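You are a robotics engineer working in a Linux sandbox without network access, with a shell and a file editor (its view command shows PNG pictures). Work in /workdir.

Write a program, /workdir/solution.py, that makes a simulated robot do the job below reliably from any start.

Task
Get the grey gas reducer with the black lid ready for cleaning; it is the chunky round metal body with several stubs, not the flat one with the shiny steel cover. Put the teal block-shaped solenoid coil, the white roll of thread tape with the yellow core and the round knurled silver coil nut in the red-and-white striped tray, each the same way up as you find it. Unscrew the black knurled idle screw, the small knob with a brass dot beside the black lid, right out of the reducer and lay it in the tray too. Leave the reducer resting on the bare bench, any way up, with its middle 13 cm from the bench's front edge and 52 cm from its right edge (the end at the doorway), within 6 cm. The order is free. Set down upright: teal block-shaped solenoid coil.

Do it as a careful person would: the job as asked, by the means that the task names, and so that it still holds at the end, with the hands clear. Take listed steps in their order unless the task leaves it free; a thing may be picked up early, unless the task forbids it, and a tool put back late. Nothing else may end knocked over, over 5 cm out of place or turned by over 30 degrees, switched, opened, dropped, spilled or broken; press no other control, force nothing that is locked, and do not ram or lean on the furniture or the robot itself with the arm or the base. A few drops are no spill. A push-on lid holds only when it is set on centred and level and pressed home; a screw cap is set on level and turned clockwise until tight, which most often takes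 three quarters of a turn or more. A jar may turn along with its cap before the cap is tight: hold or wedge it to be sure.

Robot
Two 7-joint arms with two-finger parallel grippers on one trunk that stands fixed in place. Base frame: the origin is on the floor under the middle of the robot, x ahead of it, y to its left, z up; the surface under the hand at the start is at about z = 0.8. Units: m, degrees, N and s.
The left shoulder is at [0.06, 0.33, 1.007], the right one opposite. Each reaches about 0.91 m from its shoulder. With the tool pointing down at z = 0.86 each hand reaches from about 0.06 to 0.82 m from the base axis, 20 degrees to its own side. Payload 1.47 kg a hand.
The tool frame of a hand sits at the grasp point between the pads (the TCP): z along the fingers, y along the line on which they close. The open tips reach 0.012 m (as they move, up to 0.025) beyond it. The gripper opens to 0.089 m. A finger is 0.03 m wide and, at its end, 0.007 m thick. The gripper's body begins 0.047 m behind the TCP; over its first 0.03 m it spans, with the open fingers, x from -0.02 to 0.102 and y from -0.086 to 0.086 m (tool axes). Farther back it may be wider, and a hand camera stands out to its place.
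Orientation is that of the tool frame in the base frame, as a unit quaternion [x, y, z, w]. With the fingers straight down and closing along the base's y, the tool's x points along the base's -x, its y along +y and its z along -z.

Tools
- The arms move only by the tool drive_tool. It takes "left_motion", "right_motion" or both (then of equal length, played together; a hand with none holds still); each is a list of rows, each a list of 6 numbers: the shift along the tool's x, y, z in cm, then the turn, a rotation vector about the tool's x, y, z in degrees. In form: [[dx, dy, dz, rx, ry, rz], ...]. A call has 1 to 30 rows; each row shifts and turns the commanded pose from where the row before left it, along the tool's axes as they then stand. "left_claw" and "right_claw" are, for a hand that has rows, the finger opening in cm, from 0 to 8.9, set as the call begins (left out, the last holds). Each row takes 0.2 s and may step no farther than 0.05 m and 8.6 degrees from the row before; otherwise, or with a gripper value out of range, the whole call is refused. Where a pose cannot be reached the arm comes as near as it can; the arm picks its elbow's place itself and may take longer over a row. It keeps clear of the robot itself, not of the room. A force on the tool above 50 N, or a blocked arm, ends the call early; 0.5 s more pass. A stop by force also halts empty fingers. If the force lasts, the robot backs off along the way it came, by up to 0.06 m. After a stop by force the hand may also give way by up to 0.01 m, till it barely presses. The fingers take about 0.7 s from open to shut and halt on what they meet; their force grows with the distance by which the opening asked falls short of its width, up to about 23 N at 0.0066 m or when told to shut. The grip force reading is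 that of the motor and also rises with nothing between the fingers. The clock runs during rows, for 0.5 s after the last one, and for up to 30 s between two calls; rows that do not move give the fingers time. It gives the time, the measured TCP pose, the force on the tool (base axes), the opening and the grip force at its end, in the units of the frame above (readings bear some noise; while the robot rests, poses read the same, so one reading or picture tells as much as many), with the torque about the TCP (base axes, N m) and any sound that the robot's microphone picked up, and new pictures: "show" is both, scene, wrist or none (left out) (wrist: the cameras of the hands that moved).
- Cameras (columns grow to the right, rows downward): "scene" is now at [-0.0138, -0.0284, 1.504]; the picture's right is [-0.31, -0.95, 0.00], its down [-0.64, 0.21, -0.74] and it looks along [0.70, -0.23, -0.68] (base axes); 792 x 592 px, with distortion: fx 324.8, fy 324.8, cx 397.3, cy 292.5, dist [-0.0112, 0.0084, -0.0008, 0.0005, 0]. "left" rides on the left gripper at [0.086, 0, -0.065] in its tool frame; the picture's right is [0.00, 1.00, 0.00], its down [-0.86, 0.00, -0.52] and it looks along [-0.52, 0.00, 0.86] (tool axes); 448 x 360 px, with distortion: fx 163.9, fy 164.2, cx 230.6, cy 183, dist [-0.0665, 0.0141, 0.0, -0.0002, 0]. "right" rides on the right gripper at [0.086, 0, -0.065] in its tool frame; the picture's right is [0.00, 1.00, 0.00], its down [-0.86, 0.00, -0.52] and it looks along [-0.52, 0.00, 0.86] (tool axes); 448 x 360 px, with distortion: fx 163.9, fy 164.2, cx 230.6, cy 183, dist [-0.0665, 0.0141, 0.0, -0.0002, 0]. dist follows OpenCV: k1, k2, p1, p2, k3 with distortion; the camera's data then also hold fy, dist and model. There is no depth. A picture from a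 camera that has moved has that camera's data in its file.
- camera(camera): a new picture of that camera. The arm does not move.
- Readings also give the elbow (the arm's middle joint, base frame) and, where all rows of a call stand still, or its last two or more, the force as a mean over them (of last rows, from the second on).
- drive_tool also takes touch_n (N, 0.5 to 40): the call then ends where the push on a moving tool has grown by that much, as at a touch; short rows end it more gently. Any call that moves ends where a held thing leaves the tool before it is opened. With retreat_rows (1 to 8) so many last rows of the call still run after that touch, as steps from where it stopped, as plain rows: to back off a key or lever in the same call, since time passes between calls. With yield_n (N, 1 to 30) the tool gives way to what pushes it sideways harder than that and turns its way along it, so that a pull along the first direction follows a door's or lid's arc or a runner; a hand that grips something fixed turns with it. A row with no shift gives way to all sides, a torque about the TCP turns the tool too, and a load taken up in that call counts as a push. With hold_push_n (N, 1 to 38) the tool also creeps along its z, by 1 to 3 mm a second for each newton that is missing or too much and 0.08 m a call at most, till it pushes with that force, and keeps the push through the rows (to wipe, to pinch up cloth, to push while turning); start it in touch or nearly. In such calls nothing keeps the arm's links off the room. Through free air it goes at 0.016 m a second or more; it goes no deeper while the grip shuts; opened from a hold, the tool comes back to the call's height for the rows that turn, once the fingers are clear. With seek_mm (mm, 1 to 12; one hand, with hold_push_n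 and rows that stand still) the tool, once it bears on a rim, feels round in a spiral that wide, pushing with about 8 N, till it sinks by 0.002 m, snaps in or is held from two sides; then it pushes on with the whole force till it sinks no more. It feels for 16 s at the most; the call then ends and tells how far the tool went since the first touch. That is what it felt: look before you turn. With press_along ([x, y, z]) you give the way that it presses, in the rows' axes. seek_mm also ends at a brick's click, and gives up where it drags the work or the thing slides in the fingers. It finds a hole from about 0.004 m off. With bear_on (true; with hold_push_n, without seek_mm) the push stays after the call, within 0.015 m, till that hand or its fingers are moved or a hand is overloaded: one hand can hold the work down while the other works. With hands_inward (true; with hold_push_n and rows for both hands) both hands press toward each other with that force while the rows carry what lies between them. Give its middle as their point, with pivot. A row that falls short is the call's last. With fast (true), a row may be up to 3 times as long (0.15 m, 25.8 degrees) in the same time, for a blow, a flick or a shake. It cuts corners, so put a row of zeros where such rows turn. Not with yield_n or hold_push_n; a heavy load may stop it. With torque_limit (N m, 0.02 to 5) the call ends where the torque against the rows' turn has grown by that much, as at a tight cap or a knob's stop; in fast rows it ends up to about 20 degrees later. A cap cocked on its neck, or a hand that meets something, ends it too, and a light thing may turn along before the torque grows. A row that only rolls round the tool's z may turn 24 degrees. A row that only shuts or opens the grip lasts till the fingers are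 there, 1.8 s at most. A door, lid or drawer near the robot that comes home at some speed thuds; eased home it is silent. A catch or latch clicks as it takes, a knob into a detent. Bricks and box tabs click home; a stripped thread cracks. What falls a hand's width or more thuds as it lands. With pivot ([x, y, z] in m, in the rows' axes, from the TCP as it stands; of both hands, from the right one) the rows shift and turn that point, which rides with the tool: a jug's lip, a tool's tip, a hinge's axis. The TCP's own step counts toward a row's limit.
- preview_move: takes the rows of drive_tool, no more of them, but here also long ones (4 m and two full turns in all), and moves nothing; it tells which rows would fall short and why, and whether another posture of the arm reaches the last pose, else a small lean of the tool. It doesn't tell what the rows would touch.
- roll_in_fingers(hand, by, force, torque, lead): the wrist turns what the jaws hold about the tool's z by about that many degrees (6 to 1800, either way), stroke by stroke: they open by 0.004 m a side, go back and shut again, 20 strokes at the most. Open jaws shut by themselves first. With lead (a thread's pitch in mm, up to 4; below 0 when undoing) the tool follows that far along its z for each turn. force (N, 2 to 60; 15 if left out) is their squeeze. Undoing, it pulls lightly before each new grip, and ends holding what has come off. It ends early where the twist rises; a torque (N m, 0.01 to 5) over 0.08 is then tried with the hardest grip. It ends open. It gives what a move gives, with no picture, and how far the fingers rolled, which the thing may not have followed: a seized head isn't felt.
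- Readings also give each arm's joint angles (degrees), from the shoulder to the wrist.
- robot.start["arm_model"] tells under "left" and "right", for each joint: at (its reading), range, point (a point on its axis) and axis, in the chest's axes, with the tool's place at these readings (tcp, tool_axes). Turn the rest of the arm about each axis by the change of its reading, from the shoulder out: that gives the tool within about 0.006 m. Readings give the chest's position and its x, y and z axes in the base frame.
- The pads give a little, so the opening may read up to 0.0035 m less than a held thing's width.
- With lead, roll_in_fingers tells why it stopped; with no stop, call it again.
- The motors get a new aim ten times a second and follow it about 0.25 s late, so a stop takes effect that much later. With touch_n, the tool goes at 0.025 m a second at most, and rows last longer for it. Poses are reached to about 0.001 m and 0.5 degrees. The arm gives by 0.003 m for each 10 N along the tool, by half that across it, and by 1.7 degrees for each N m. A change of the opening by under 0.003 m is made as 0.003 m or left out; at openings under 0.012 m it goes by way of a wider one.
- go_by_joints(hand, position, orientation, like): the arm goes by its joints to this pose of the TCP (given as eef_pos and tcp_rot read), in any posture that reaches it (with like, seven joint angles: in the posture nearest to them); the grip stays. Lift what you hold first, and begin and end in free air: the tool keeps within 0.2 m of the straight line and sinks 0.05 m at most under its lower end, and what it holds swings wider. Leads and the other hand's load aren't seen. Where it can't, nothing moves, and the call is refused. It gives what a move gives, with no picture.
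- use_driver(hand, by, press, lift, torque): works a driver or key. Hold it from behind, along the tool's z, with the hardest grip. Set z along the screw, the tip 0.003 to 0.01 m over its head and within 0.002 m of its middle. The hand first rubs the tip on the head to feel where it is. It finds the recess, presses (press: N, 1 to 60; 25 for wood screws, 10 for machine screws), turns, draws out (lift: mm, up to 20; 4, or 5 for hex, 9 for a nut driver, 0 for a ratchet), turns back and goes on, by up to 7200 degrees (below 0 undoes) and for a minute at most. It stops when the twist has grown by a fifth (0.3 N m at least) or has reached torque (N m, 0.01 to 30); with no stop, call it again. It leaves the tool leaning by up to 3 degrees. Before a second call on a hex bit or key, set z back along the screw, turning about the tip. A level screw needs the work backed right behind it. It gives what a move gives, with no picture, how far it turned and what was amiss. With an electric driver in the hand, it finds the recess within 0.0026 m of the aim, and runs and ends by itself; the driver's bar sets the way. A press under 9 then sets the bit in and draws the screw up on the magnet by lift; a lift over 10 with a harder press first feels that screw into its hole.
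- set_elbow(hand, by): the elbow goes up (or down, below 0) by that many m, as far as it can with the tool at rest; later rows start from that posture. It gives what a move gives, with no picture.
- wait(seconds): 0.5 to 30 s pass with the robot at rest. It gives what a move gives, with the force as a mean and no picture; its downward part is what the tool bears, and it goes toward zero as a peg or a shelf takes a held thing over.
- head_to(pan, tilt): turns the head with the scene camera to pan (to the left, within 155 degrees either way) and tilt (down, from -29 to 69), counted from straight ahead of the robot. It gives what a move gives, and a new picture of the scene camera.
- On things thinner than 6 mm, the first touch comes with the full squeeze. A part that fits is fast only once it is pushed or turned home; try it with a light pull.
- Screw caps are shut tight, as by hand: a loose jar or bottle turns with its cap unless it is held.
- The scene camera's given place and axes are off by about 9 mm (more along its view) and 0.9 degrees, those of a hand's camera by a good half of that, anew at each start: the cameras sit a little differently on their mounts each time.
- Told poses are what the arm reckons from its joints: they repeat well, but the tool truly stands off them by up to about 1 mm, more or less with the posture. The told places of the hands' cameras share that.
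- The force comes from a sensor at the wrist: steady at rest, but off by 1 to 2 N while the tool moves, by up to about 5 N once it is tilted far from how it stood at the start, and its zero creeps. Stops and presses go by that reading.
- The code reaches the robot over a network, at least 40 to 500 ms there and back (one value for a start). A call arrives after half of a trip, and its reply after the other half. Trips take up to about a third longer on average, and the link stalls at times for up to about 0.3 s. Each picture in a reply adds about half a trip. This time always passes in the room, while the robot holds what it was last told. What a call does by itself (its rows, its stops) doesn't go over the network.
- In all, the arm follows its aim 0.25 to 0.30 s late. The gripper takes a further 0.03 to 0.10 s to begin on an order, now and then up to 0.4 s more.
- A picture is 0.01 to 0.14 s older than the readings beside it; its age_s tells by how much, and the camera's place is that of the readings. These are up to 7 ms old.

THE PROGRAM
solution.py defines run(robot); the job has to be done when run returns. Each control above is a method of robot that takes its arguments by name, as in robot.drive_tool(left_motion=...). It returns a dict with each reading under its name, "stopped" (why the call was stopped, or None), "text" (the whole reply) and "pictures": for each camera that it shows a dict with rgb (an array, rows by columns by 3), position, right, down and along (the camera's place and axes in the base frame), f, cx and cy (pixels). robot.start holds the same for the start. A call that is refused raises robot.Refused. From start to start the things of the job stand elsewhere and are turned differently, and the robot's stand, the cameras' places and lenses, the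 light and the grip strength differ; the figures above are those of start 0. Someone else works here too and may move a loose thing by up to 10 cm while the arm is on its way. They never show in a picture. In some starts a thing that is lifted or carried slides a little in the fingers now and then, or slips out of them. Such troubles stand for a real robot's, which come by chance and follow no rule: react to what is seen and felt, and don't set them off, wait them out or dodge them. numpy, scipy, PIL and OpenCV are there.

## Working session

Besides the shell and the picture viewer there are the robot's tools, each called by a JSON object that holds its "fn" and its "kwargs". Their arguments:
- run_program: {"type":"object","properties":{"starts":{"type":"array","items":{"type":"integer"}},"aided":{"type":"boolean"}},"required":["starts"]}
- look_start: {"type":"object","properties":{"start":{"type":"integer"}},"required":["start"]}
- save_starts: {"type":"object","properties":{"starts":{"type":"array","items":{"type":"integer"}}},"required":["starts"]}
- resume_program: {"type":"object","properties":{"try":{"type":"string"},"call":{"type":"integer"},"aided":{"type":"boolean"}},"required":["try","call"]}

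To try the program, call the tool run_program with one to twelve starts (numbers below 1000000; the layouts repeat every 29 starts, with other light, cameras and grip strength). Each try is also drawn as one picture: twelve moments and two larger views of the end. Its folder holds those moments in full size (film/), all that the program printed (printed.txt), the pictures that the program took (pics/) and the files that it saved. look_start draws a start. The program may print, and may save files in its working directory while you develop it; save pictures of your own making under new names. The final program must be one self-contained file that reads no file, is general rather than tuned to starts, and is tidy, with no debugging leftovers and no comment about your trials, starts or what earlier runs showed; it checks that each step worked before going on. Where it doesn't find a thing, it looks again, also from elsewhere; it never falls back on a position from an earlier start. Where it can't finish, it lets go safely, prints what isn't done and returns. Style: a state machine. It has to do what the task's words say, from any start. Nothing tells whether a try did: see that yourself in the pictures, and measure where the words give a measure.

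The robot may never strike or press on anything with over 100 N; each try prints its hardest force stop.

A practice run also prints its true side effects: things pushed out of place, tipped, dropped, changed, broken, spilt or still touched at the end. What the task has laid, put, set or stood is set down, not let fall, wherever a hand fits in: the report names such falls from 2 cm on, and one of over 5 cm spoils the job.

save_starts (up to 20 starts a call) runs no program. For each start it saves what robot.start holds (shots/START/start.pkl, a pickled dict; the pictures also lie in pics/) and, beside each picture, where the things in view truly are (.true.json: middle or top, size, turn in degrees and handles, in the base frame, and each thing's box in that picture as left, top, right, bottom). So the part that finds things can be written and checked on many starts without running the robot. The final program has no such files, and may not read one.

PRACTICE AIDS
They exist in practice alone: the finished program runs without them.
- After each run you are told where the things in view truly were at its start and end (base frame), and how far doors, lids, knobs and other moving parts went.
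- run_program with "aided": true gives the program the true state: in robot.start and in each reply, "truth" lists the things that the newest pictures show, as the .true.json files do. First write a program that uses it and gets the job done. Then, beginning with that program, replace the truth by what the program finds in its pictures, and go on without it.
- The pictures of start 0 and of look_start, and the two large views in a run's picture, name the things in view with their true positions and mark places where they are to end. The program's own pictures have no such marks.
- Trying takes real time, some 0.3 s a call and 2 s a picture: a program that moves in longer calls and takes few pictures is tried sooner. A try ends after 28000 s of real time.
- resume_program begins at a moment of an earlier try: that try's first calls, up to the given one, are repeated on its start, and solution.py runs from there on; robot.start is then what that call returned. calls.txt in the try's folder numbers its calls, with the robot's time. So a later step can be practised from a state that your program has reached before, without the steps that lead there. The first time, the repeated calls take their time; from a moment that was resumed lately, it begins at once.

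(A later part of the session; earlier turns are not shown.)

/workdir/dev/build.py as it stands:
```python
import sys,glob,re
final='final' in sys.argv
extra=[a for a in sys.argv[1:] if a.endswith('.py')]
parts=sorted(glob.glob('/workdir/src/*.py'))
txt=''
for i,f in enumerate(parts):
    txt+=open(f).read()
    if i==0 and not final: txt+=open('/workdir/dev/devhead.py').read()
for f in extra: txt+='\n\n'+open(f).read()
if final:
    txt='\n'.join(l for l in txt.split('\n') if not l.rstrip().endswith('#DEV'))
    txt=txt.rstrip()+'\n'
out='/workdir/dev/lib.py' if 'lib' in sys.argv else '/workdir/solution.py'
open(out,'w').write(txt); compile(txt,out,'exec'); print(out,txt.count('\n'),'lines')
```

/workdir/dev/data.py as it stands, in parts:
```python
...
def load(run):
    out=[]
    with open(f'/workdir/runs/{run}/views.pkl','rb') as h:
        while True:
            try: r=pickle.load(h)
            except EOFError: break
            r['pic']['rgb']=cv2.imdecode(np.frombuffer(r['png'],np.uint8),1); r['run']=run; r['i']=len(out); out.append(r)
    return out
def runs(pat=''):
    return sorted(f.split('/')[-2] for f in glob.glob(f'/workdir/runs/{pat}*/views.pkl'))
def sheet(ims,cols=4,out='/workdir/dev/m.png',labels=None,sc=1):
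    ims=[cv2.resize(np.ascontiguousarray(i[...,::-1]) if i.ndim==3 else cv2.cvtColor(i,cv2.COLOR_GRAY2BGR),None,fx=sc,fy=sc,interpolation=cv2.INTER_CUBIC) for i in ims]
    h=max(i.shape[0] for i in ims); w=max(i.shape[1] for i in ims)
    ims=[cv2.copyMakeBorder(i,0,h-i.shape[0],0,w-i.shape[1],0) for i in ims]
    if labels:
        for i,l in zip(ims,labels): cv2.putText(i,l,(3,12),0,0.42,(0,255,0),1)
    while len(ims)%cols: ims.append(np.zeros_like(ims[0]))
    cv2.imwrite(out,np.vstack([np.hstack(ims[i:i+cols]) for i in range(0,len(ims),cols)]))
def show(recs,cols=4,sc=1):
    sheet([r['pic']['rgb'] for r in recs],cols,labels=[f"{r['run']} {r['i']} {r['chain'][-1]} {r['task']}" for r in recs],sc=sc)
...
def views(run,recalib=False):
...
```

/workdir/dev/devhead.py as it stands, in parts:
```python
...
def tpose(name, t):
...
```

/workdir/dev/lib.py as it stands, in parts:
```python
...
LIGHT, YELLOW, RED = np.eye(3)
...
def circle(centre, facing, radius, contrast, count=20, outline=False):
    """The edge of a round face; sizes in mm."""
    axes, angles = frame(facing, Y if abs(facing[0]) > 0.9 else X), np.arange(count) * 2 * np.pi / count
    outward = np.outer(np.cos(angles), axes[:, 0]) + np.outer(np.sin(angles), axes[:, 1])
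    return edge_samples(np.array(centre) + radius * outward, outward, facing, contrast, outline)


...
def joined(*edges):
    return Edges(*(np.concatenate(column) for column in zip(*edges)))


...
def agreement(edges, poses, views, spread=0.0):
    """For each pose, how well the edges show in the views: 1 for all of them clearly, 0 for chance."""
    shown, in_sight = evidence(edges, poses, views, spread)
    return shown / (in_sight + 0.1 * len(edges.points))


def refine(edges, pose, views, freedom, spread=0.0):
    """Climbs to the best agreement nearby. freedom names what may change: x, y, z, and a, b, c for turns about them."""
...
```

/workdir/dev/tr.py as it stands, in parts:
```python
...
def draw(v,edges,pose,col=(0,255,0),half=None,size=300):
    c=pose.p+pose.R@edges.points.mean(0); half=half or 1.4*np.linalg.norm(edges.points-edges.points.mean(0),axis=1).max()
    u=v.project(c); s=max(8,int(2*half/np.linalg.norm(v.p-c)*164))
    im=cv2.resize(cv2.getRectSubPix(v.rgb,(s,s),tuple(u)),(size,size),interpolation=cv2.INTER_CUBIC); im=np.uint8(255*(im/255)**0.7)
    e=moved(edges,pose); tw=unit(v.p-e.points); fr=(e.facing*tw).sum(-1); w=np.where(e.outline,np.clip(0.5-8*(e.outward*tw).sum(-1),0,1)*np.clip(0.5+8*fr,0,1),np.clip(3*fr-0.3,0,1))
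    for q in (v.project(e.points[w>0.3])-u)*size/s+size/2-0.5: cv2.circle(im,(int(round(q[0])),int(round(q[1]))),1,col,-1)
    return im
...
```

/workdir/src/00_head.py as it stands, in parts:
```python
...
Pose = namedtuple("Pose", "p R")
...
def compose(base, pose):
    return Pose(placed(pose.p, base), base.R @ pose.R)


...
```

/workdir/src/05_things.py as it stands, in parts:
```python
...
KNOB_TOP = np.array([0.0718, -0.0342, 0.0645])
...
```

```bash
cd /workdir; cat runs/016_start0/log.txt | cut -c1-200
```

```text
   0.0 SURVEY 
  19.1    calib 635 1074 [ 1.93 -0.33  1.06 -0.15 -0.04 -0.01]
  19.1    saw tray 8 views 0.74/326 BAD err [4.4 1.2 0.4] yaw 0.1 tilt 0/0 rival 0.78/144 at [0.826 0.52  0.795]
  19.1    saw reducer 8 views 0.71/305 err [-0.4  2.9  1.1] yaw 1.0 tilt 61/61 rival 0.31/88 at [0.592 0.141 0.866]
  19.1    saw tape 8 views 0.85/393 err [0.7 1.3 1.1] yaw 0.0 tilt 5/0 rival 0.45/109 at [ 0.594 -0.007  0.833]
  19.1    saw coil 8 views 0.71/409 err [1.4 1.  1.1] yaw -0.4 tilt 2/0 rival 0.21/118 at [0.575 0.014 0.815]
  19.1    saw nut 8 views 0.70/306 err [ 1.1  1.5 -0.6] yaw 0.0 tilt 0/0 rival 0.55/104 at [0.904 0.335 0.8  ]
  19.1    corner [([0.281, -0.346, 0.8], 0.0, 0.57), ([0.332, -0.346, 0.8], 0.0, 0.46)]
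  19.1 CHOOSE 
  19.1 APPROACH_PART tape
  19.1    plan right [0.576 0.106 0.83 ] heading 150 lean 0 
  44.9    saw tape 1 views 0.77/51 err [0.8 1.7 1.1] yaw 0.0 tilt 0/0 
  44.9 PICK_PART tape
  46.2    saw tape 1 views 0.76/50 err [0.7 1.8 1.1] yaw 0.0 tilt 0/0 
  46.2    saw tape 2 views 0.81/101 err [ 1.7  1.  -0.5] yaw 0.0 tilt 0/0 
  51.3    width 0.0555 [ 0.23 -0.23 -0.13]
  51.3 CARRY tape
  51.3    carry  foot 0.833 heading 150 slot [ 2. -0. 10.]
  55.7    ~ tape [0.576, 0.106, 0.814] -152.0 0 -> [0.412, -0.066, 0.843] -152.0 0
  55.7    saw tray 1 views 0.69/39 err [4.2 1.  0.4] yaw -0.2 tilt 0/0 
  55.7 SET_DOWN tape
  58.9    ~ tape [0.413, -0.066, 0.843] -152.0 0 -> [0.413, -0.067, 0.812] -152.0 0
  58.9    down True [-0.3  0.2  0.1] [ 0.4 -0.6  0.6] 0.0555
  62.3    saw tape 1 views 0.61/40 err [ 2.   1.2 -1.6] yaw 0.0 tilt 0/0 
  62.3 CHOOSE tape
  62.3 APPROACH_PART coil
  62.3    plan right [ 0.598 -0.002  0.837] heading -35 lean 30 
  70.7    saw coil 1 views 0.63/55 err [0.6 1.6 1.1] yaw -1.0 tilt 0/0 
  70.7 PICK_PART coil
  72.6    saw coil 1 views 0.63/56 err [0.4 1.  1.1] yaw -0.7 tilt 0/0 
  72.6    saw coil 2 views 0.70/120 err [-1.6 -0.2  1.5] yaw -2.0 tilt 10/0 
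  80.0    width 0.036 [0.48 0.34 0.43]
  80.0 CARRY coil
  80.0    carry  foot 0.833 heading -90 slot [-50.  -0.  21.]
  85.5    ~ coil [0.594, -0.004, 0.825] -127.0 0 -> [0.415, -0.118, 0.824] -178.0 6
  85.5    ~ tape [0.413, -0.067, 0.812] -152.0 0 -> [0.355, -0.07, 0.812] -162.0 0
  85.5    ~ tray [0.41, -0.07, 0.81] -90.0 0 -> [0.348, -0.073, 0.81] -101.0 0
  85.5    missed tray 1 views  truth [0.348, -0.073, 0.81]
  85.5 CHOOSE coil
  85.5 SEARCH coil
  86.9    ~ coil [0.415, -0.118, 0.824] -178.0 6 -> [0.418, -0.107, 0.82] -180.0 0
  86.9    go right [ 0.418 -0.104  0.922] err 28.3 mm 19.3 deg [ 46   1 -10 128 -10  59 129] stopped in row 5 (right hand): the held thing left the tool; the commanded pose is now the measured one
  86.9 SETBACK stopped in row 5 (right hand): the held thing left the tool; the commanded pose is now the measured one
  86.9 RECOVER coil
  86.9    recover [ 0.4168 -0.1089  0.8945] 0.026 [ 0.  -0.1 -0.4] stopped in row 5 (right hand): the held thing left the tool; the commanded pose is now the measured one
  90.3 CHOOSE coil
  90.3 SEARCH coil
 101.3    saw coil 4 views 0.66/221 err [1.1 1.2 0.1] yaw 0.3 tilt 0/0 
 101.3 CHOOSE coil
 101.3 SEARCH coil
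 124.4    saw tray 4 views 0.76/212 BAD err [ 4.5  0.8 -0.2] yaw -179.7 tilt 0/0 rival 0.21/24 at [0.205 0.125 0.815]
 124.4 CHOOSE coil
 124.4 APPROACH_PART nut
 124.4    plan right [ 0.656 -0.058  0.831] heading -45 lean 0 
 133.7    saw nut 1 views 0.70/41 err [ 0.   2.  -0.6] yaw 0.0 tilt 0/0 
 133.7 PICK_PART nut
 134.9    saw nut 1 views 0.69/41 err [-0.1  2.  -0.6] yaw 0.0 tilt 0/0 
 134.9    saw nut 2 views 0.73/83 err [1.4 0.8 2. ] yaw 0.0 tilt 0/0 
 139.9    width 0.0211 [ 0.35 -0.06 -0.33]
 139.9 CARRY nut
 139.9    carry  foot 0.833 heading -101 slot [58. 14.  8.]
 143.9    ~ nut [0.655, -0.06, 0.812] -91.0 0 -> [0.503, -0.036, 0.806] -128.0 0
 143.9    go right [ 0.349 -0.011  0.859] err 115.4 mm 21.0 deg [ 68  16 -34 118  12  48 108] stopped in row 16 (right hand): the held thing left the tool; the commanded pose is now the measured one
 143.9 SETBACK stopped in row 16 (right hand): the held thing left the tool; the commanded pose is now the measured one
 143.9 RECOVER nut
 143.9    recover [ 0.4624 -0.0303  0.8602] 0.0099 [ 0.3 -0.1  0.3] stopped in row 16 (right hand): the held thing left the tool; the commanded pose is now the measured one
 147.3 CHOOSE nut
 147.3 SEARCH nut
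 159.1    saw nut 4 views 0.73/162 err [ 0.4  1.4 -0.1] yaw 0.0 tilt 0/0 rival 0.53/50 at [ 0.284 -0.148  0.8  ]
 159.1 CHOOSE nut
 159.1 APPROACH_PART nut
 159.1    plan right [ 0.503 -0.035  0.827] heading 30 lean 0 
 164.7    saw nut 1 views 0.72/43 err [0.4 1.  0. ] yaw 0.0 tilt 0/0 
 164.7 PICK_PART nut
 166.0    saw nut 1 views 0.72/43 err [0.4 1.2 0. ] yaw 0.0 tilt 0/0 
 166.0    saw nut 2 views 0.76/86 err [1.9 2.  2.5] yaw 0.0 tilt 0/0 
 171.0    width 0.0217 [ 0.19 -0.1  -0.28]
 171.0 CARRY nut
 171.0    carry  foot 0.833 heading 79 slot [58. 14.  8.]
 175.0    ~ nut [0.503, -0.037, 0.807] -129.0 0 -> [0.348, -0.016, 0.838] -79.0 0
 175.0    missed tray 1 views  truth [0.347, -0.072, 0.81]
 175.0 CHOOSE nut
 175.0 SEARCH nut
 180.6    ~ nut [0.348, -0.016, 0.838] -79.0 0 -> [0.358, -0.101, 0.901] 123.0 7
 184.1    ~ nut [0.358, -0.101, 0.901] 123.0 7 -> [0.382, -0.071, 0.899] -157.0 8
 187.6    ~ nut [0.382, -0.071, 0.9] -156.0 8 -> [0.356, -0.043, 0.901] -77.0 8
 191.2    ~ nut [0.356, -0.043, 0.901] -77.0 8 -> [0.323, -0.063, 0.9] 3.0 8
 191.2    missed tray 4 views rival 0.14/14 at [ 0.543 -0.115  0.8  ] truth [0.347, -0.072, 0.81]
 191.2 CHOOSE nut
 191.2 SEARCH nut
 198.6    ~ nut [0.323, -0.063, 0.9] 3.0 8 -> [0.362, -0.093, 0.899] 174.0 6
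 199.9    ~ nut [0.362, -0.093, 0.899] 174.0 6 -> [0.369, -0.096, 0.9] 148.0 8
 203.5    ~ nut [0.369, -0.096, 0.9] 148.0 8 -> [0.378, -0.059, 0.9] -132.0 8
 207.0    ~ nut [0.379, -0.059, 0.9] -132.0 8 -> [0.343, -0.044, 0.9] -52.0 8
 210.5    ~ nut [0.343, -0.044, 0.9] -52.0 8 -> [0.322, -0.076, 0.9] 28.0 8
 210.5    missed tray 4 views rival 0.10/14 at [ 0.515 -0.151  0.794] truth [0.347, -0.072, 0.81]
 210.5 CHOOSE nut
 210.5 CARRY nut
 210.5    carry bench foot 0.833 heading 180 slot [220. -60.   6.]
 215.4    ~ nut [0.322, -0.076, 0.9] 28.0 8 -> [0.454, 0.134, 0.836] 21.0 0
 215.4 SET_DOWN nut
 218.5    ~ nut [0.454, 0.134, 0.836] 21.0 0 -> [0.454, 0.133, 0.807] 21.0 0
 218.5    down True [-0.3  0.1  2.2] [ 0.3 -0.6  0.1] 0.0217
 221.9    saw nut 1 views 0.63/38 err [0.6 2.5 0. ] yaw 0.0 tilt 0/0 
 221.9 CHOOSE nut
 221.9 CHOOSE nut
 221.9 SEARCH nut
 244.9    saw tray 8 views 0.78/139 BAD err [479.  596.   -6.5] yaw 22.5 tilt 0/0 
 244.9 CHOOSE nut
 244.9 APPROACH_PART nut
 244.9    POSTPONE nut
 244.9 CHOOSE nut
 244.9 APPROACH_SCREW screw
 281.3    saw reducer 3 views 0.70/140 err [-0.   2.3  1. ] yaw 0.5 tilt 61/61 
 285.1    saw reducer 1 views 0.47/19 err [-0.9  2.3  1. ] yaw 1.5 tilt 61/61 
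 287.6    missed reducer 1 views rival 0.20/4 at [0.736 0.085 0.858] truth [0.733, 0.082, 0.857]
 287.6 SETBACK the reducer is no longer where it was
 287.6 RECOVER screw
 287.6    recover [0.6469 0.0087 0.9479] 0.0273 [ 0.  -0.4 -0.5] None
 291.2 CHOOSE screw
 291.2 SEARCH screw
 298.7    go right [ 0.677 -0.022  0.993] err 2.4 mm 0.3 deg [ -24   53   65   76   -9   57 -144] 
 298.7    saw reducer 3 views 0.65/141 err [-0.1  2.2  0.9] yaw 0.6 tilt 61/61 rival 0.40/24 at [0.956 0.298 0.863]
 298.7 CHOOSE screw
 298.7 APPROACH_SCREW screw
 307.1    saw reducer 3 views 0.70/142 err [0.7 1.9 0.3] yaw 0.4 tilt 61/61 
 311.0    saw reducer 1 views 0.46/17 err [-0.4  1.9  0.3] yaw 0.9 tilt 61/61 
 314.3    missed reducer 1 views rival 0.30/8 at [0.736 0.086 0.857] truth [0.733, 0.082, 0.857]
 314.3 SETBACK the reducer is no longer where it was
 314.3 RECOVER screw
 314.3    recover [0.6441 0.0099 0.9458] 0.0267 [ 0.3 -0.3 -0.3] None
 317.8 CHOOSE screw
 317.8 SEARCH screw
 325.4    saw reducer 3 views 0.66/141 err [-0.1  1.2  0.6] yaw 0.4 tilt 60/61 rival 0.37/23 at [0.953 0.292 0.854]
 325.4 CHOOSE screw
 325.4 APPROACH_SCREW screw
 328.7    go right [0.649 0.059 1.   ] err 2.7 mm 0.4 deg [ -2  37  47  81 -25  48 -98] 
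 331.5    go right [ 0.687 -0.047  1.028] err 2.8 mm 0.3 deg [ -15   59   63   52   -8   79 -145] 
 333.0    saw reducer 3 views 0.69/140 err [ 1.6  2.8 -0.7] yaw 0.4 tilt 61/61 
 336.9    saw reducer 1 views 0.46/18 err [ 1.   2.1 -0.7] yaw 0.8 tilt 61/61 
 339.4    missed reducer 1 views rival 0.19/4 at [0.733 0.085 0.856] truth [0.733, 0.082, 0.857]
 339.4 SETBACK the reducer is no longer where it was
 339.4 RECOVER screw
 339.4    recover [0.646  0.0114 0.9452] 0.0267 [ 0.3 -0.2 -0.4] None
 343.0 CHOOSE screw
 343.0 SEARCH screw
 349.4    go right [ 0.682 -0.064  1.06 ] err 2.1 mm 0.4 deg [ -12   60   63   40   -9   90 -144] 
 350.9    saw reducer 3 views 0.66/141 err [0.2 1.2 1. ] yaw 0.3 tilt 60/61 rival 0.40/25 at [0.961 0.302 0.863]
 350.9 CHOOSE screw
 350.9 APPROACH_SCREW screw
 360.0    saw reducer 3 views 0.70/141 err [-0.3  2.1  0.5] yaw 0.5 tilt 61/61 
 363.8    saw reducer 1 views 0.45/17 err [-1.1  1.5  0.5] yaw 0.8 tilt 61/61 
 366.3    missed reducer 1 views rival 0.24/5 at [0.736 0.086 0.858] truth [0.733, 0.082, 0.857]
 366.3 SETBACK the reducer is no longer where it was
 366.3 RECOVER screw
 366.3    recover [0.6456 0.0101 0.9476] 0.0267 [ 0.2 -0.5 -0.3] None
 370.0 CHOOSE screw
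 370.0 SEARCH screw
 377.3    saw reducer 3 views 0.65/141 err [1.  2.2 0.1] yaw 0.3 tilt 61/61 rival 0.37/44 at [0.884 0.074 0.863]
 377.3 CHOOSE screw
 377.3 GRIP_REDUCER reducer
 384.8    saw reducer 3 views 0.70/142 err [1.  2.1 0.1] yaw 0.4 tilt 61/61 
 386.7    saw reducer 1 views 0.55/37 err [1.5 2.  0.1] yaw -0.4 tilt 61/61 
 386.7    saw reducer 4 views 0.69/178 err [1.3 2.  0.5] yaw 0.1 tilt 61/61 
 393.5    short 0.5 0.2 [ 0.1 -0.2 -0.4] [ -16.6   74.1   67.1   76.   -10.    25.8 -158.8]
 395.5    width 0.0753 [ 0.2  -0.76 -0.3 ]
 395.5 CARRY reducer
 395.5    carry bench foot 0.820 heading -177 slot [-260.  480.   52.]
 403.7    ~ reducer [0.733, 0.083, 0.857] 168.0 61 -> [0.441, 0.162, 0.872] -180.0 61
 403.7    ~ screw [0.657, 0.069, 0.912] 168.0 61 -> [0.369, 0.133, 0.926] -180.0 61
 405.1    ~ reducer [0.441, 0.162, 0.872] -180.0 61 -> [0.406, 0.171, 0.872] -178.0 61
 405.1    ~ screw [0.369, 0.133, 0.926] -180.0 61 -> [0.335, 0.14, 0.926] -178.0 61
 405.1 SET_DOWN reducer
 407.6    ~ reducer [0.406, 0.171, 0.872] -178.0 61 -> [0.407, 0.172, 0.853] -177.0 61
 407.6    ~ screw [0.335, 0.14, 0.926] -178.0 61 -> [0.336, 0.141, 0.907] -177.0 61
 407.6    down True [-0.1  0.2  0. ] [  1.5   1.1 -10.4] 0.0747
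 412.7    go right [0.411 0.067 0.938] err 2.5 mm 0.0 deg [ -48   60   85  141  -19    6 -147] 
 412.7    saw reducer 1 views 0.47/32 err [1.1 1.7 0.3] yaw -0.9 tilt 61/61 
 412.7 CHOOSE reducer
 412.7 APPROACH_PART nut
 412.7    POSTPONE nut
 412.7 CHOOSE nut
 412.7 APPROACH_SCREW screw
 416.9    unwind [-61.  10. 121. 127. -10.  32. -92.]
 436.3    saw reducer 3 views 0.69/153 err [0.2 1.5 0.1] yaw 0.3 tilt 61/61 
 440.1    saw reducer 1 views 0.44/17 err [-0.5  1.   0.1] yaw 0.5 tilt 61/61 
 442.6    missed reducer 1 views rival 0.19/4 at [0.406 0.177 0.852] truth [0.407, 0.172, 0.852]
 442.6 SETBACK the reducer is no longer where it was
 442.6 RECOVER screw
 442.6    recover [0.3402 0.0796 0.9416] 0.0264 [ 0.4 -0.6 -0.2] None
 446.1 CHOOSE screw
 446.1 SEARCH screw
 446.1    unwind [ -73.   62.  103.  156.  -19.   14. -153.]
 469.8    saw reducer 3 views 0.69/160 err [-0.1  1.5  0.8] yaw 0.3 tilt 61/61 rival 0.34/15 at [ 0.446 -0.061  0.857]
 469.8 CHOOSE screw
 469.8 APPROACH_SCREW screw
 480.0    saw reducer 3 views 0.68/152 err [0.6 2.3 0.5] yaw 0.1 tilt 61/61 
 483.8    saw reducer 1 views 0.44/17 err [-0.3  1.4  0.5] yaw 1.0 tilt 61/61 
 486.3    missed reducer 1 views rival 0.26/6 at [0.412 0.178 0.852] truth [0.407, 0.172, 0.852]
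 486.3 SETBACK the reducer is no longer where it was
 486.3 RECOVER screw
 486.3    recover [0.3406 0.079  0.9399] 0.0264 [ 0.1  0.  -0.6] None
 489.8 CHOOSE screw
 489.8 SEARCH screw
 489.8    unwind [ -73.   64.  102.  156.  -23.   15. -151.]
 513.4    saw reducer 3 views 0.69/160 err [0.4 2.2 0.5] yaw 0.4 tilt 61/61 rival 0.28/12 at [ 0.471 -0.056  0.873]
 513.4 CHOOSE screw
 513.4 APPROACH_SCREW screw
 523.7    saw reducer 3 views 0.68/152 err [ 0.7  1.8 -0. ] yaw 0.1 tilt 61/61 
 527.5    saw reducer 1 views 0.45/17 err [ 0.2  0.8 -0. ] yaw 0.5 tilt 61/61 
 530.1    missed reducer 1 views rival 0.20/4 at [0.407 0.173 0.852] truth [0.407, 0.172, 0.852]
 530.1 SETBACK the reducer is no longer where it was
 530.1 RECOVER screw
 530.1    recover [0.3405 0.079  0.9416] 0.0267 [ 0.  -0.7 -0.3] None
 533.6 CHOOSE screw
 533.6 SEARCH screw
 533.6    unwind [ -74.   62.  103.  156.  -18.   14. -154.]
 557.3    saw reducer 3 views 0.69/160 err [0.8 2.4 0.6] yaw 0.3 tilt 61/61 rival 0.25/33 at [0.258 0.178 0.859]
 557.3 CHOOSE screw
 557.3 APPROACH_SCREW screw
 567.6    saw reducer 3 views 0.69/153 err [-0.2  1.9  0.6] yaw 0.3 tilt 61/61 
 571.4    missed reducer 1 views rival 0.41/15 at [0.406 0.172 0.853] truth [0.407, 0.172, 0.852]
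 571.4 SETBACK the reducer is no longer where it was
 571.4 RECOVER screw
 571.4    recover [0.3417 0.0622 0.9514] 0.0267 [ 1.  -0.3 -0.6] None
 574.9 CHOOSE screw
 574.9 SEARCH screw
 574.9    unwind [ -82.   55.  114.  157.   12.   18. -115.]
 595.4    saw reducer 3 views 0.69/161 err [0.4 1.9 0.8] yaw 0.3 tilt 61/61 rival 0.33/41 at [0.259 0.191 0.858]
 595.4 CHOOSE screw
 595.4 APPROACH_PART nut
 595.4    POSTPONE nut
 595.4 CHOOSE nut
 595.4 APPROACH_PART nut
 595.4    POSTPONE nut
 595.4 CHOOSE nut
 595.4 APPROACH_PART nut
 595.4    POSTPONE nut
 595.4 CHOOSE nut
 595.4 APPROACH_PART nut
 595.4    POSTPONE nut
 595.4 CHOOSE nut
 595.4 INSPECT nut
 605.9    saw reducer 3 views 0.69/153 err [0.3 2.3 0.6] yaw 0.4 tilt 61/61 
 605.9 SETBACK too few viewpoints could be reached
 605.9 RECOVER nut
 605.9    recover [0.3911 0.0791 0.9618] 0.0887 [ 0.2 -0.7 -0.1] None
 609.5 CHOOSE nut
 609.5 FINISH nut
 609.5    unwind [ -60.   47.  105.  126.  -12.   46. -134.]
```

View /workdir/runs/016_start0/film.png

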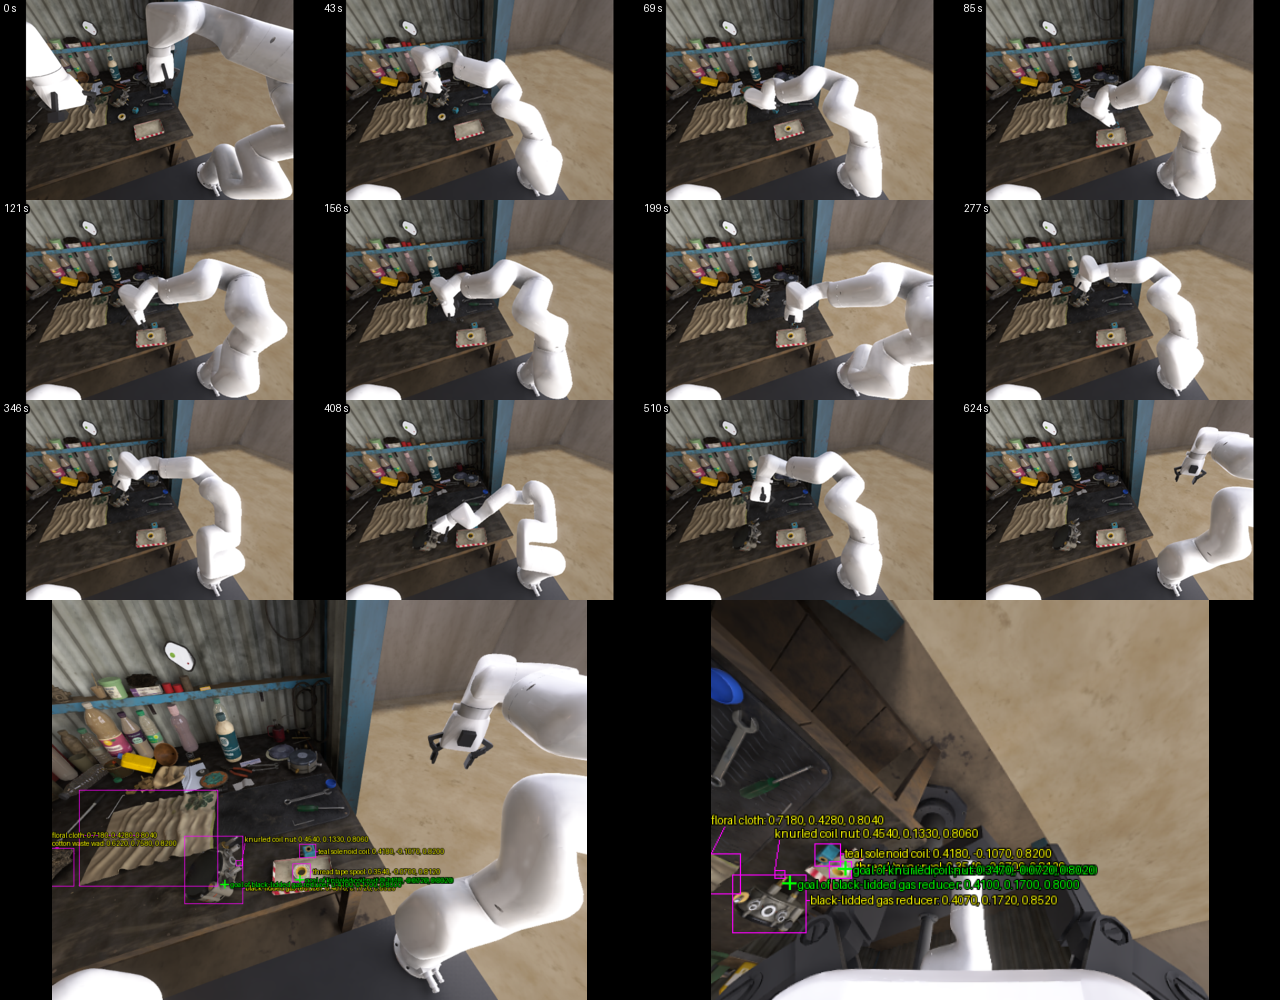

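```bash
cd /workdir; cat dev/data.py; sed -n 1,60p runs/016_start0/calls.txt | cut -c1-260; ls runs/016_start0 runs/016_start0/pics | head -40
```

```text
import pickle,cv2,numpy as np,glob,re
def load(run):
    out=[]
    with open(f'/workdir/runs/{run}/views.pkl','rb') as h:
        while True:
            try: r=pickle.load(h)
            except EOFError: break
            r['pic']['rgb']=cv2.imdecode(np.frombuffer(r['png'],np.uint8),1); r['run']=run; r['i']=len(out); out.append(r)
    return out
def runs(pat=''):
    return sorted(f.split('/')[-2] for f in glob.glob(f'/workdir/runs/{pat}*/views.pkl'))
def sheet(ims,cols=4,out='/workdir/dev/m.png',labels=None,sc=1):
    ims=[cv2.resize(np.ascontiguousarray(i[...,::-1]) if i.ndim==3 else cv2.cvtColor(i,cv2.COLOR_GRAY2BGR),None,fx=sc,fy=sc,interpolation=cv2.INTER_CUBIC) for i in ims]
    h=max(i.shape[0] for i in ims); w=max(i.shape[1] for i in ims)
    ims=[cv2.copyMakeBorder(i,0,h-i.shape[0],0,w-i.shape[1],0) for i in ims]
    if labels:
        for i,l in zip(ims,labels): cv2.putText(i,l,(3,12),0,0.42,(0,255,0),1)
    while len(ims)%cols: ims.append(np.zeros_like(ims[0]))
    cv2.imwrite(out,np.vstack([np.hstack(ims[i:i+cols]) for i in range(0,len(ims),cols)]))
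def show(recs,cols=4,sc=1):
    sheet([r['pic']['rgb'] for r in recs],cols,labels=[f"{r['run']} {r['i']} {r['chain'][-1]} {r['task']}" for r in recs],sc=sc)
import os
def views(run,recalib=False):
    import lib
    recs=load(run); f=f'/workdir/runs/{run}/calib.pkl'
    for r in recs:
        h=r['cam']; rd=r['reading']
        r['pose']=lib.Pose(np.array(rd[h+'_eef_pos']),lib.Rotation.from_quat(rd[h+'_tcp_rot']).as_matrix())
        r['v']=lib.View(r['pic'],[lib.placed(p,r['pose']) for p in lib.hand_outline(rd[h+'_opening'])])
    if os.path.exists(f) and not recalib: err=pickle.load(open(f,'rb'))
    else:
        err={}
        for h in ('right','left'):
            vs=[r['v'] for r in recs if r['cam']==h][:8]
            if len(vs)>=6: err[h]=lib.mounting_error(vs)
        pickle.dump(err,open(f,'wb'))
    for r in recs: r['v'].correct(err.get(r['cam'],np.zeros(6)))
    return recs
1 3.5 s go_by_joints
2 5.3 s go_by_joints
3 5.4 s camera
4 7.0 s go_by_joints
5 7.0 s camera
6 9.3 s go_by_joints
7 9.3 s camera
8 11.3 s go_by_joints
9 11.3 s camera
10 13.1 s go_by_joints
11 13.2 s camera
12 14.8 s go_by_joints
13 14.8 s camera
14 16.5 s go_by_joints
15 16.6 s camera
16 19.1 s go_by_joints
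17 19.2 s camera
18 42.9 s drive_tool
19 44.9 s drive_tool
20 44.9 s camera
21 46.2 s drive_tool
22 46.2 s camera
23 47.1 s drive_tool
24 49.3 s drive_tool
25 51.3 s drive_tool
26 55.7 s drive_tool
27 55.8 s camera
28 58.9 s drive_tool
29 60.7 s drive_tool
30 62.3 s drive_tool
31 62.3 s camera
32 69.3 s drive_tool
33 70.7 s drive_tool
34 70.7 s camera
35 72.6 s drive_tool
36 72.6 s camera
37 74.4 s drive_tool
38 78.0 s drive_tool
39 80.0 s drive_tool
40 85.5 s drive_tool
41 85.5 s camera
42 86.9 s drive_tool
43 88.7 s drive_tool
44 90.3 s drive_tool
45 91.8 s drive_tool
46 91.8 s camera
47 95.1 s drive_tool
48 95.1 s camera
49 98.2 s drive_tool
50 98.2 s camera
51 101.3 s drive_tool
52 101.4 s camera
53 112.8 s drive_tool
54 113.9 s drive_tool
55 113.9 s camera
56 117.4 s drive_tool
57 117.4 s camera
58 120.9 s drive_tool
59 121.0 s camera
60 124.4 s drive_tool
runs/016_start0:
calls.txt
film
film.png
log.txt
pics
printed.txt
solution.py
views.pkl

runs/016_start0/pics:
000_left.json
000_left.png
000_right.json
000_right.png
000_scene.json
000_scene.png
004_right.json
004_right.png
006_right.json
006_right.png
008_right.json
008_right.png
011_right.json
011_right.png
013_right.json
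013_right.png
015_right.json
015_right.png
018_right.json
018_right.png
020_right.json
020_right.png
024_right.json
024_right.png
026_right.json
026_right.png
033_right.json
033_right.png
038_right.json
```

```bash
cd /workdir/dev; python3 build.py lib; python3 -c "
from data import *
r=load('016_start0')
show(r[10:18],cols=4)
for x in r[10:18]: print(x['i'],x['chain'],x['time'],np.round(x['reading']['right_eef_pos'],3),x['reading']['right_opening'],x['reading']['right_force'])
"
```

```text
/workdir/dev/lib.py 1564 lines
10 ['look', 'look', 'carry'] 55.7 [ 0.414 -0.066  0.857] 0.0555 [0.3, 0.0, -0.3]
11 ['look', 'look', 'set_down'] 62.3 [ 0.415 -0.067  0.902] 0.0629 [0.6, 0.0, -0.2]
12 ['look', 'look', 'approach_part'] 70.7 [0.566 0.02  0.901] 0.0561 [-0.6, -0.3, -0.4]
13 ['look', 'look', 'pick_part'] 72.6 [0.577 0.014 0.882] 0.0561 [0.1, -0.5, 0.1]
14 ['look', 'look', 'carry'] 85.5 [ 0.414 -0.115  0.865] 0.0363 [0.6, 0.1, -0.9]
15 ['look', 'look', 'look_from', 'look_round', 'search'] 91.8 [ 0.418 -0.145  0.922] 0.0887 [0.3, -0.1, -0.3]
16 ['look', 'look', 'look_from', 'look_round', 'search'] 95.1 [ 0.458 -0.114  0.952] 0.0887 [0.3, -0.1, -0.3]
17 ['look', 'look', 'look_from', 'look_round', 'search'] 98.2 [ 0.43  -0.068  0.953] 0.0887 [0.7, -0.3, -0.4]
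```

View /workdir/dev/m.png

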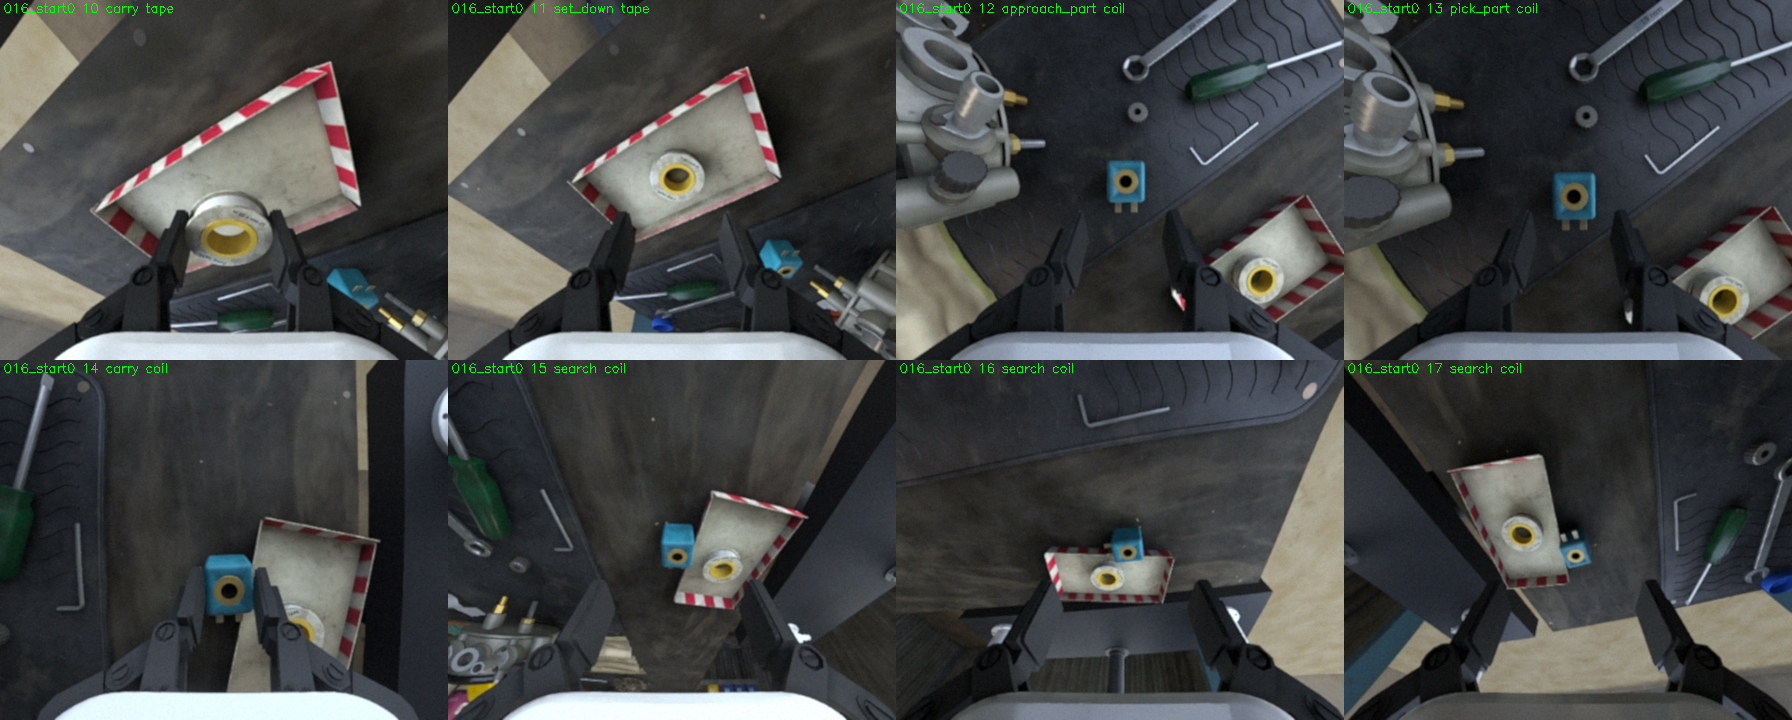

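```bash
cd /workdir/dev; cat tr.py; python3 -c "
from data import *
r=load('016_start0')
idx=[x['i'] for x in r if x['chain'][-1]=='approach_screw'][:5]
print(idx)
show([r[i] for i in idx[1:]],cols=2,sc=2)
"
```

```text
import sys; sys.path.insert(0,'/workdir/dev')
from data import *; import lib; from lib import *
import time
def err(a,b):
    return np.concatenate([(a.p-b.p)*1000,rotation_vector(a.R@b.R.T)])
def draw(v,edges,pose,col=(0,255,0),half=None,size=300):
    c=pose.p+pose.R@edges.points.mean(0); half=half or 1.4*np.linalg.norm(edges.points-edges.points.mean(0),axis=1).max()
    u=v.project(c); s=max(8,int(2*half/np.linalg.norm(v.p-c)*164))
    im=cv2.resize(cv2.getRectSubPix(v.rgb,(s,s),tuple(u)),(size,size),interpolation=cv2.INTER_CUBIC); im=np.uint8(255*(im/255)**0.7)
    e=moved(edges,pose); tw=unit(v.p-e.points); fr=(e.facing*tw).sum(-1); w=np.where(e.outline,np.clip(0.5-8*(e.outward*tw).sum(-1),0,1)*np.clip(0.5+8*fr,0,1),np.clip(3*fr-0.3,0,1))
    for q in (v.project(e.points[w>0.3])-u)*size/s+size/2-0.5: cv2.circle(im,(int(round(q[0])),int(round(q[1]))),1,col,-1)
    return im
def moved(edges, pose):
    return edges._replace(points=placed(edges.points, pose), outward=edges.outward @ pose.R.T,
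                          facing=edges.facing @ pose.R.T)


[49, 50, 51, 52, 53]
```

View /workdir/dev/m.png

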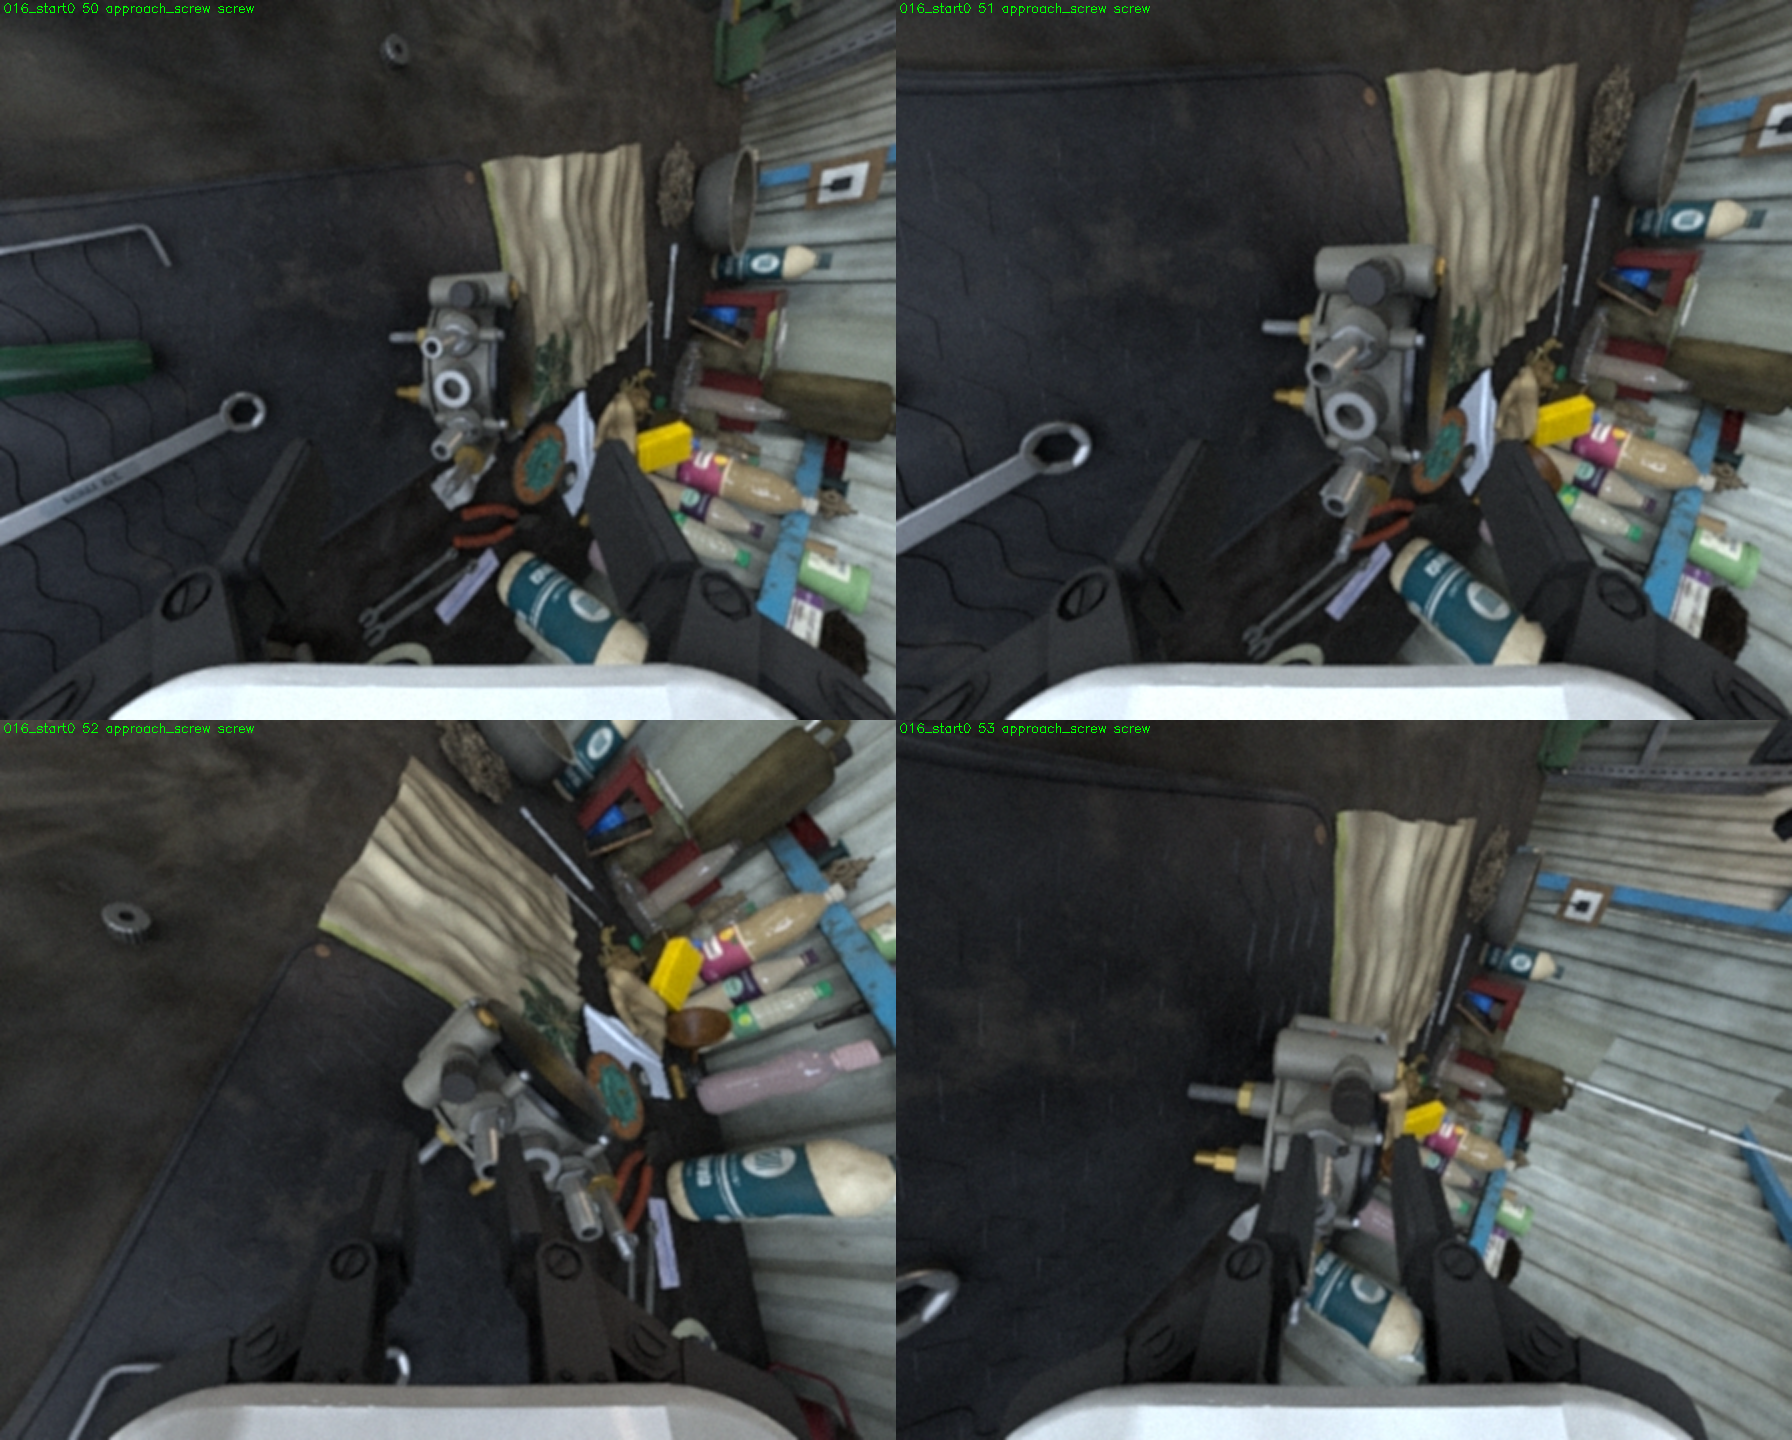

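```bash
cd /workdir/dev; cat > t20.py <<'E'
from tr import *
def dark_cyl(radius,low,high,contrast,n=24):
    foot=circle(low*Z,-Z,radius,contrast,n,outline=True)
    return joined(circle(high*Z,Z,radius,contrast,n,outline=True),foot._replace(outward=foot.facing,facing=foot.outward))
K=dark_cyl(9.3,-14,0,-3*LIGHT)
ims=[]
for run in ['016_start0']+runs('014')[:8]:
    recs=views(run)
    groups=[];cur=[]
    for r in recs:
        if r['chain'][-1]=='approach_screw' and 'look_from' not in r['chain']: cur.append(r)
        elif cur: groups.append(cur);cur=[]
    for g in groups[:6]:
        if 'screw' not in g[0]['truth']: continue
        T=tpose('reducer',g[0]['truth']['reducer']); top=compose(T,Pose(KNOB_TOP,np.eye(3)))
        vs=[r['v'] for r in g]
        p,s=refine(K,top,vs,'xyz',0.002); p,s=refine(K,p,vs,'xyz')
        sc=np.array(g[0]['truth']['screw']['centre'])
        print(run,len(g),'fit-model',((p.p-top.p)@T.R*1000).round(1),'fit-screw',((p.p-sc)@T.R*1000).round(1),round(s,2),[round(agreement(K,[p],[v])[0],2) for v in vs])
        if len(ims)<16: ims+=[draw(v,K,p,half=0.025) for v in vs[:2]]
sheet(ims,cols=6)
E
python3 t20.py; python3 -c "
from data import *
r=load('014_start0')
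print([(x['chain'][-1],len(x['chain'])) for x in r])"
```

```text
   calib 635 1074 [ 1.93 -0.33  1.06 -0.15 -0.04 -0.01]
016_start0 2 fit-model [-0.8 -1.3  1.1] fit-screw [-0.7 -1.2 14. ] 0.61 [np.float64(0.57), np.float64(0.55)]
016_start0 2 fit-model [-1.2 -0.8  0.6] fit-screw [-1.  -0.7 13.5] 0.63 [np.float64(0.59), np.float64(0.58)]
016_start0 2 fit-model [-1.2 -0.7  0.4] fit-screw [-1.  -0.6 13.3] 0.62 [np.float64(0.56), np.float64(0.58)]
016_start0 2 fit-model [-1.  -0.8  0.9] fit-screw [-0.8 -0.7 13.8] 0.61 [np.float64(0.55), np.float64(0.57)]
016_start0 2 fit-model [-0.9 -0.9  1.7] fit-screw [-0.7 -0.7 14.8] 0.6 [np.float64(0.59), np.float64(0.51)]
016_start0 2 fit-model [-0.9 -0.6  1.5] fit-screw [-0.7 -0.4 14.6] 0.61 [np.float64(0.59), np.float64(0.54)]
014_start0 5 fit-model [-2.1  0.3 -3.1] fit-screw [-2.   0.3  9.8] 0.57 [np.float64(0.52), np.float64(0.39), np.float64(0.55), np.float64(0.5), np.float64(0.5)]
014_start1 4 fit-model [-0.6  0.1  1. ] fit-screw [-0.4  0.2 13.9] 0.65 [np.float64(0.39), np.float64(0.58), np.float64(0.64), np.float64(0.67)]
014_start2 5 fit-model [-0.2  1.2 -0.9] fit-screw [-0.1  1.3 12. ] 0.55 [np.float64(0.36), np.float64(0.39), np.float64(0.56), np.float64(0.61), np.float64(0.45)]
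014_start2 5 fit-model [-0.9  6.9 -4. ] fit-screw [ -58.6 -140.8  -55.6] 0.28 [np.float64(0.19), np.float64(0.21), np.float64(0.35), np.float64(0.18), np.float64(0.28)]
014_start3 5 fit-model [-1.1  1.1 -0.9] fit-screw [-0.9  1.2 12. ] 0.58 [np.float64(0.54), np.float64(0.28), np.float64(0.57), np.float64(0.56), np.float64(0.55)]
014_start4 5 fit-model [-2.6  1.6 -0. ] fit-screw [-2.4  1.6 12.9] 0.59 [np.float64(0.43), np.float64(0.41), np.float64(0.64), np.float64(0.56), np.float64(0.51)]
014_start5 5 fit-model [-2.1  1.  -2.3] fit-screw [-2.   1.1 10.6] 0.49 [np.float64(0.43), np.float64(0.34), np.float64(0.52), np.float64(0.36), np.float64(0.47)]
014_start6 5 fit-model [-1.4  1.8 -0.4] fit-screw [-1.2  1.8 12.5] 0.6 [np.float64(0.48), np.float64(0.44), np.float64(0.54), np.float64(0.55), np.float64(0.6)]
014_start7 5 fit-model [-2.7  0.9  0.4] fit-screw [-2.6  1.  13.3] 0.61 [np.float64(0.36), np.float64(0.46), np.float64(0.64), np.float64(0.63), np.float64(0.54)]
[('survey', 2), ('survey', 2), ('survey', 2), ('survey', 2), ('survey', 2), ('survey', 2), ('survey', 2), ('survey', 2), ('approach_part', 2), ('pick_part', 2), ('carry_part', 2), ('set_part_down', 2), ('approach_part', 2), ('pick_part', 2), ('carry_part', 2), ('set_part_down', 2), ('approach_part', 2), ('pick_part', 2), ('carry_part', 2), ('set_part_down', 2), ('approach_screw', 3), ('approach_screw', 3), ('approach_screw', 2), ('approach_screw', 2), ('approach_screw', 2), ('lay_screw', 2), ('lay_screw', 2), ('grip_reducer', 3), ('grip_reducer', 3), ('grip_reducer', 2), ('carry_reducer', 2), ('inspect', 2)]
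```

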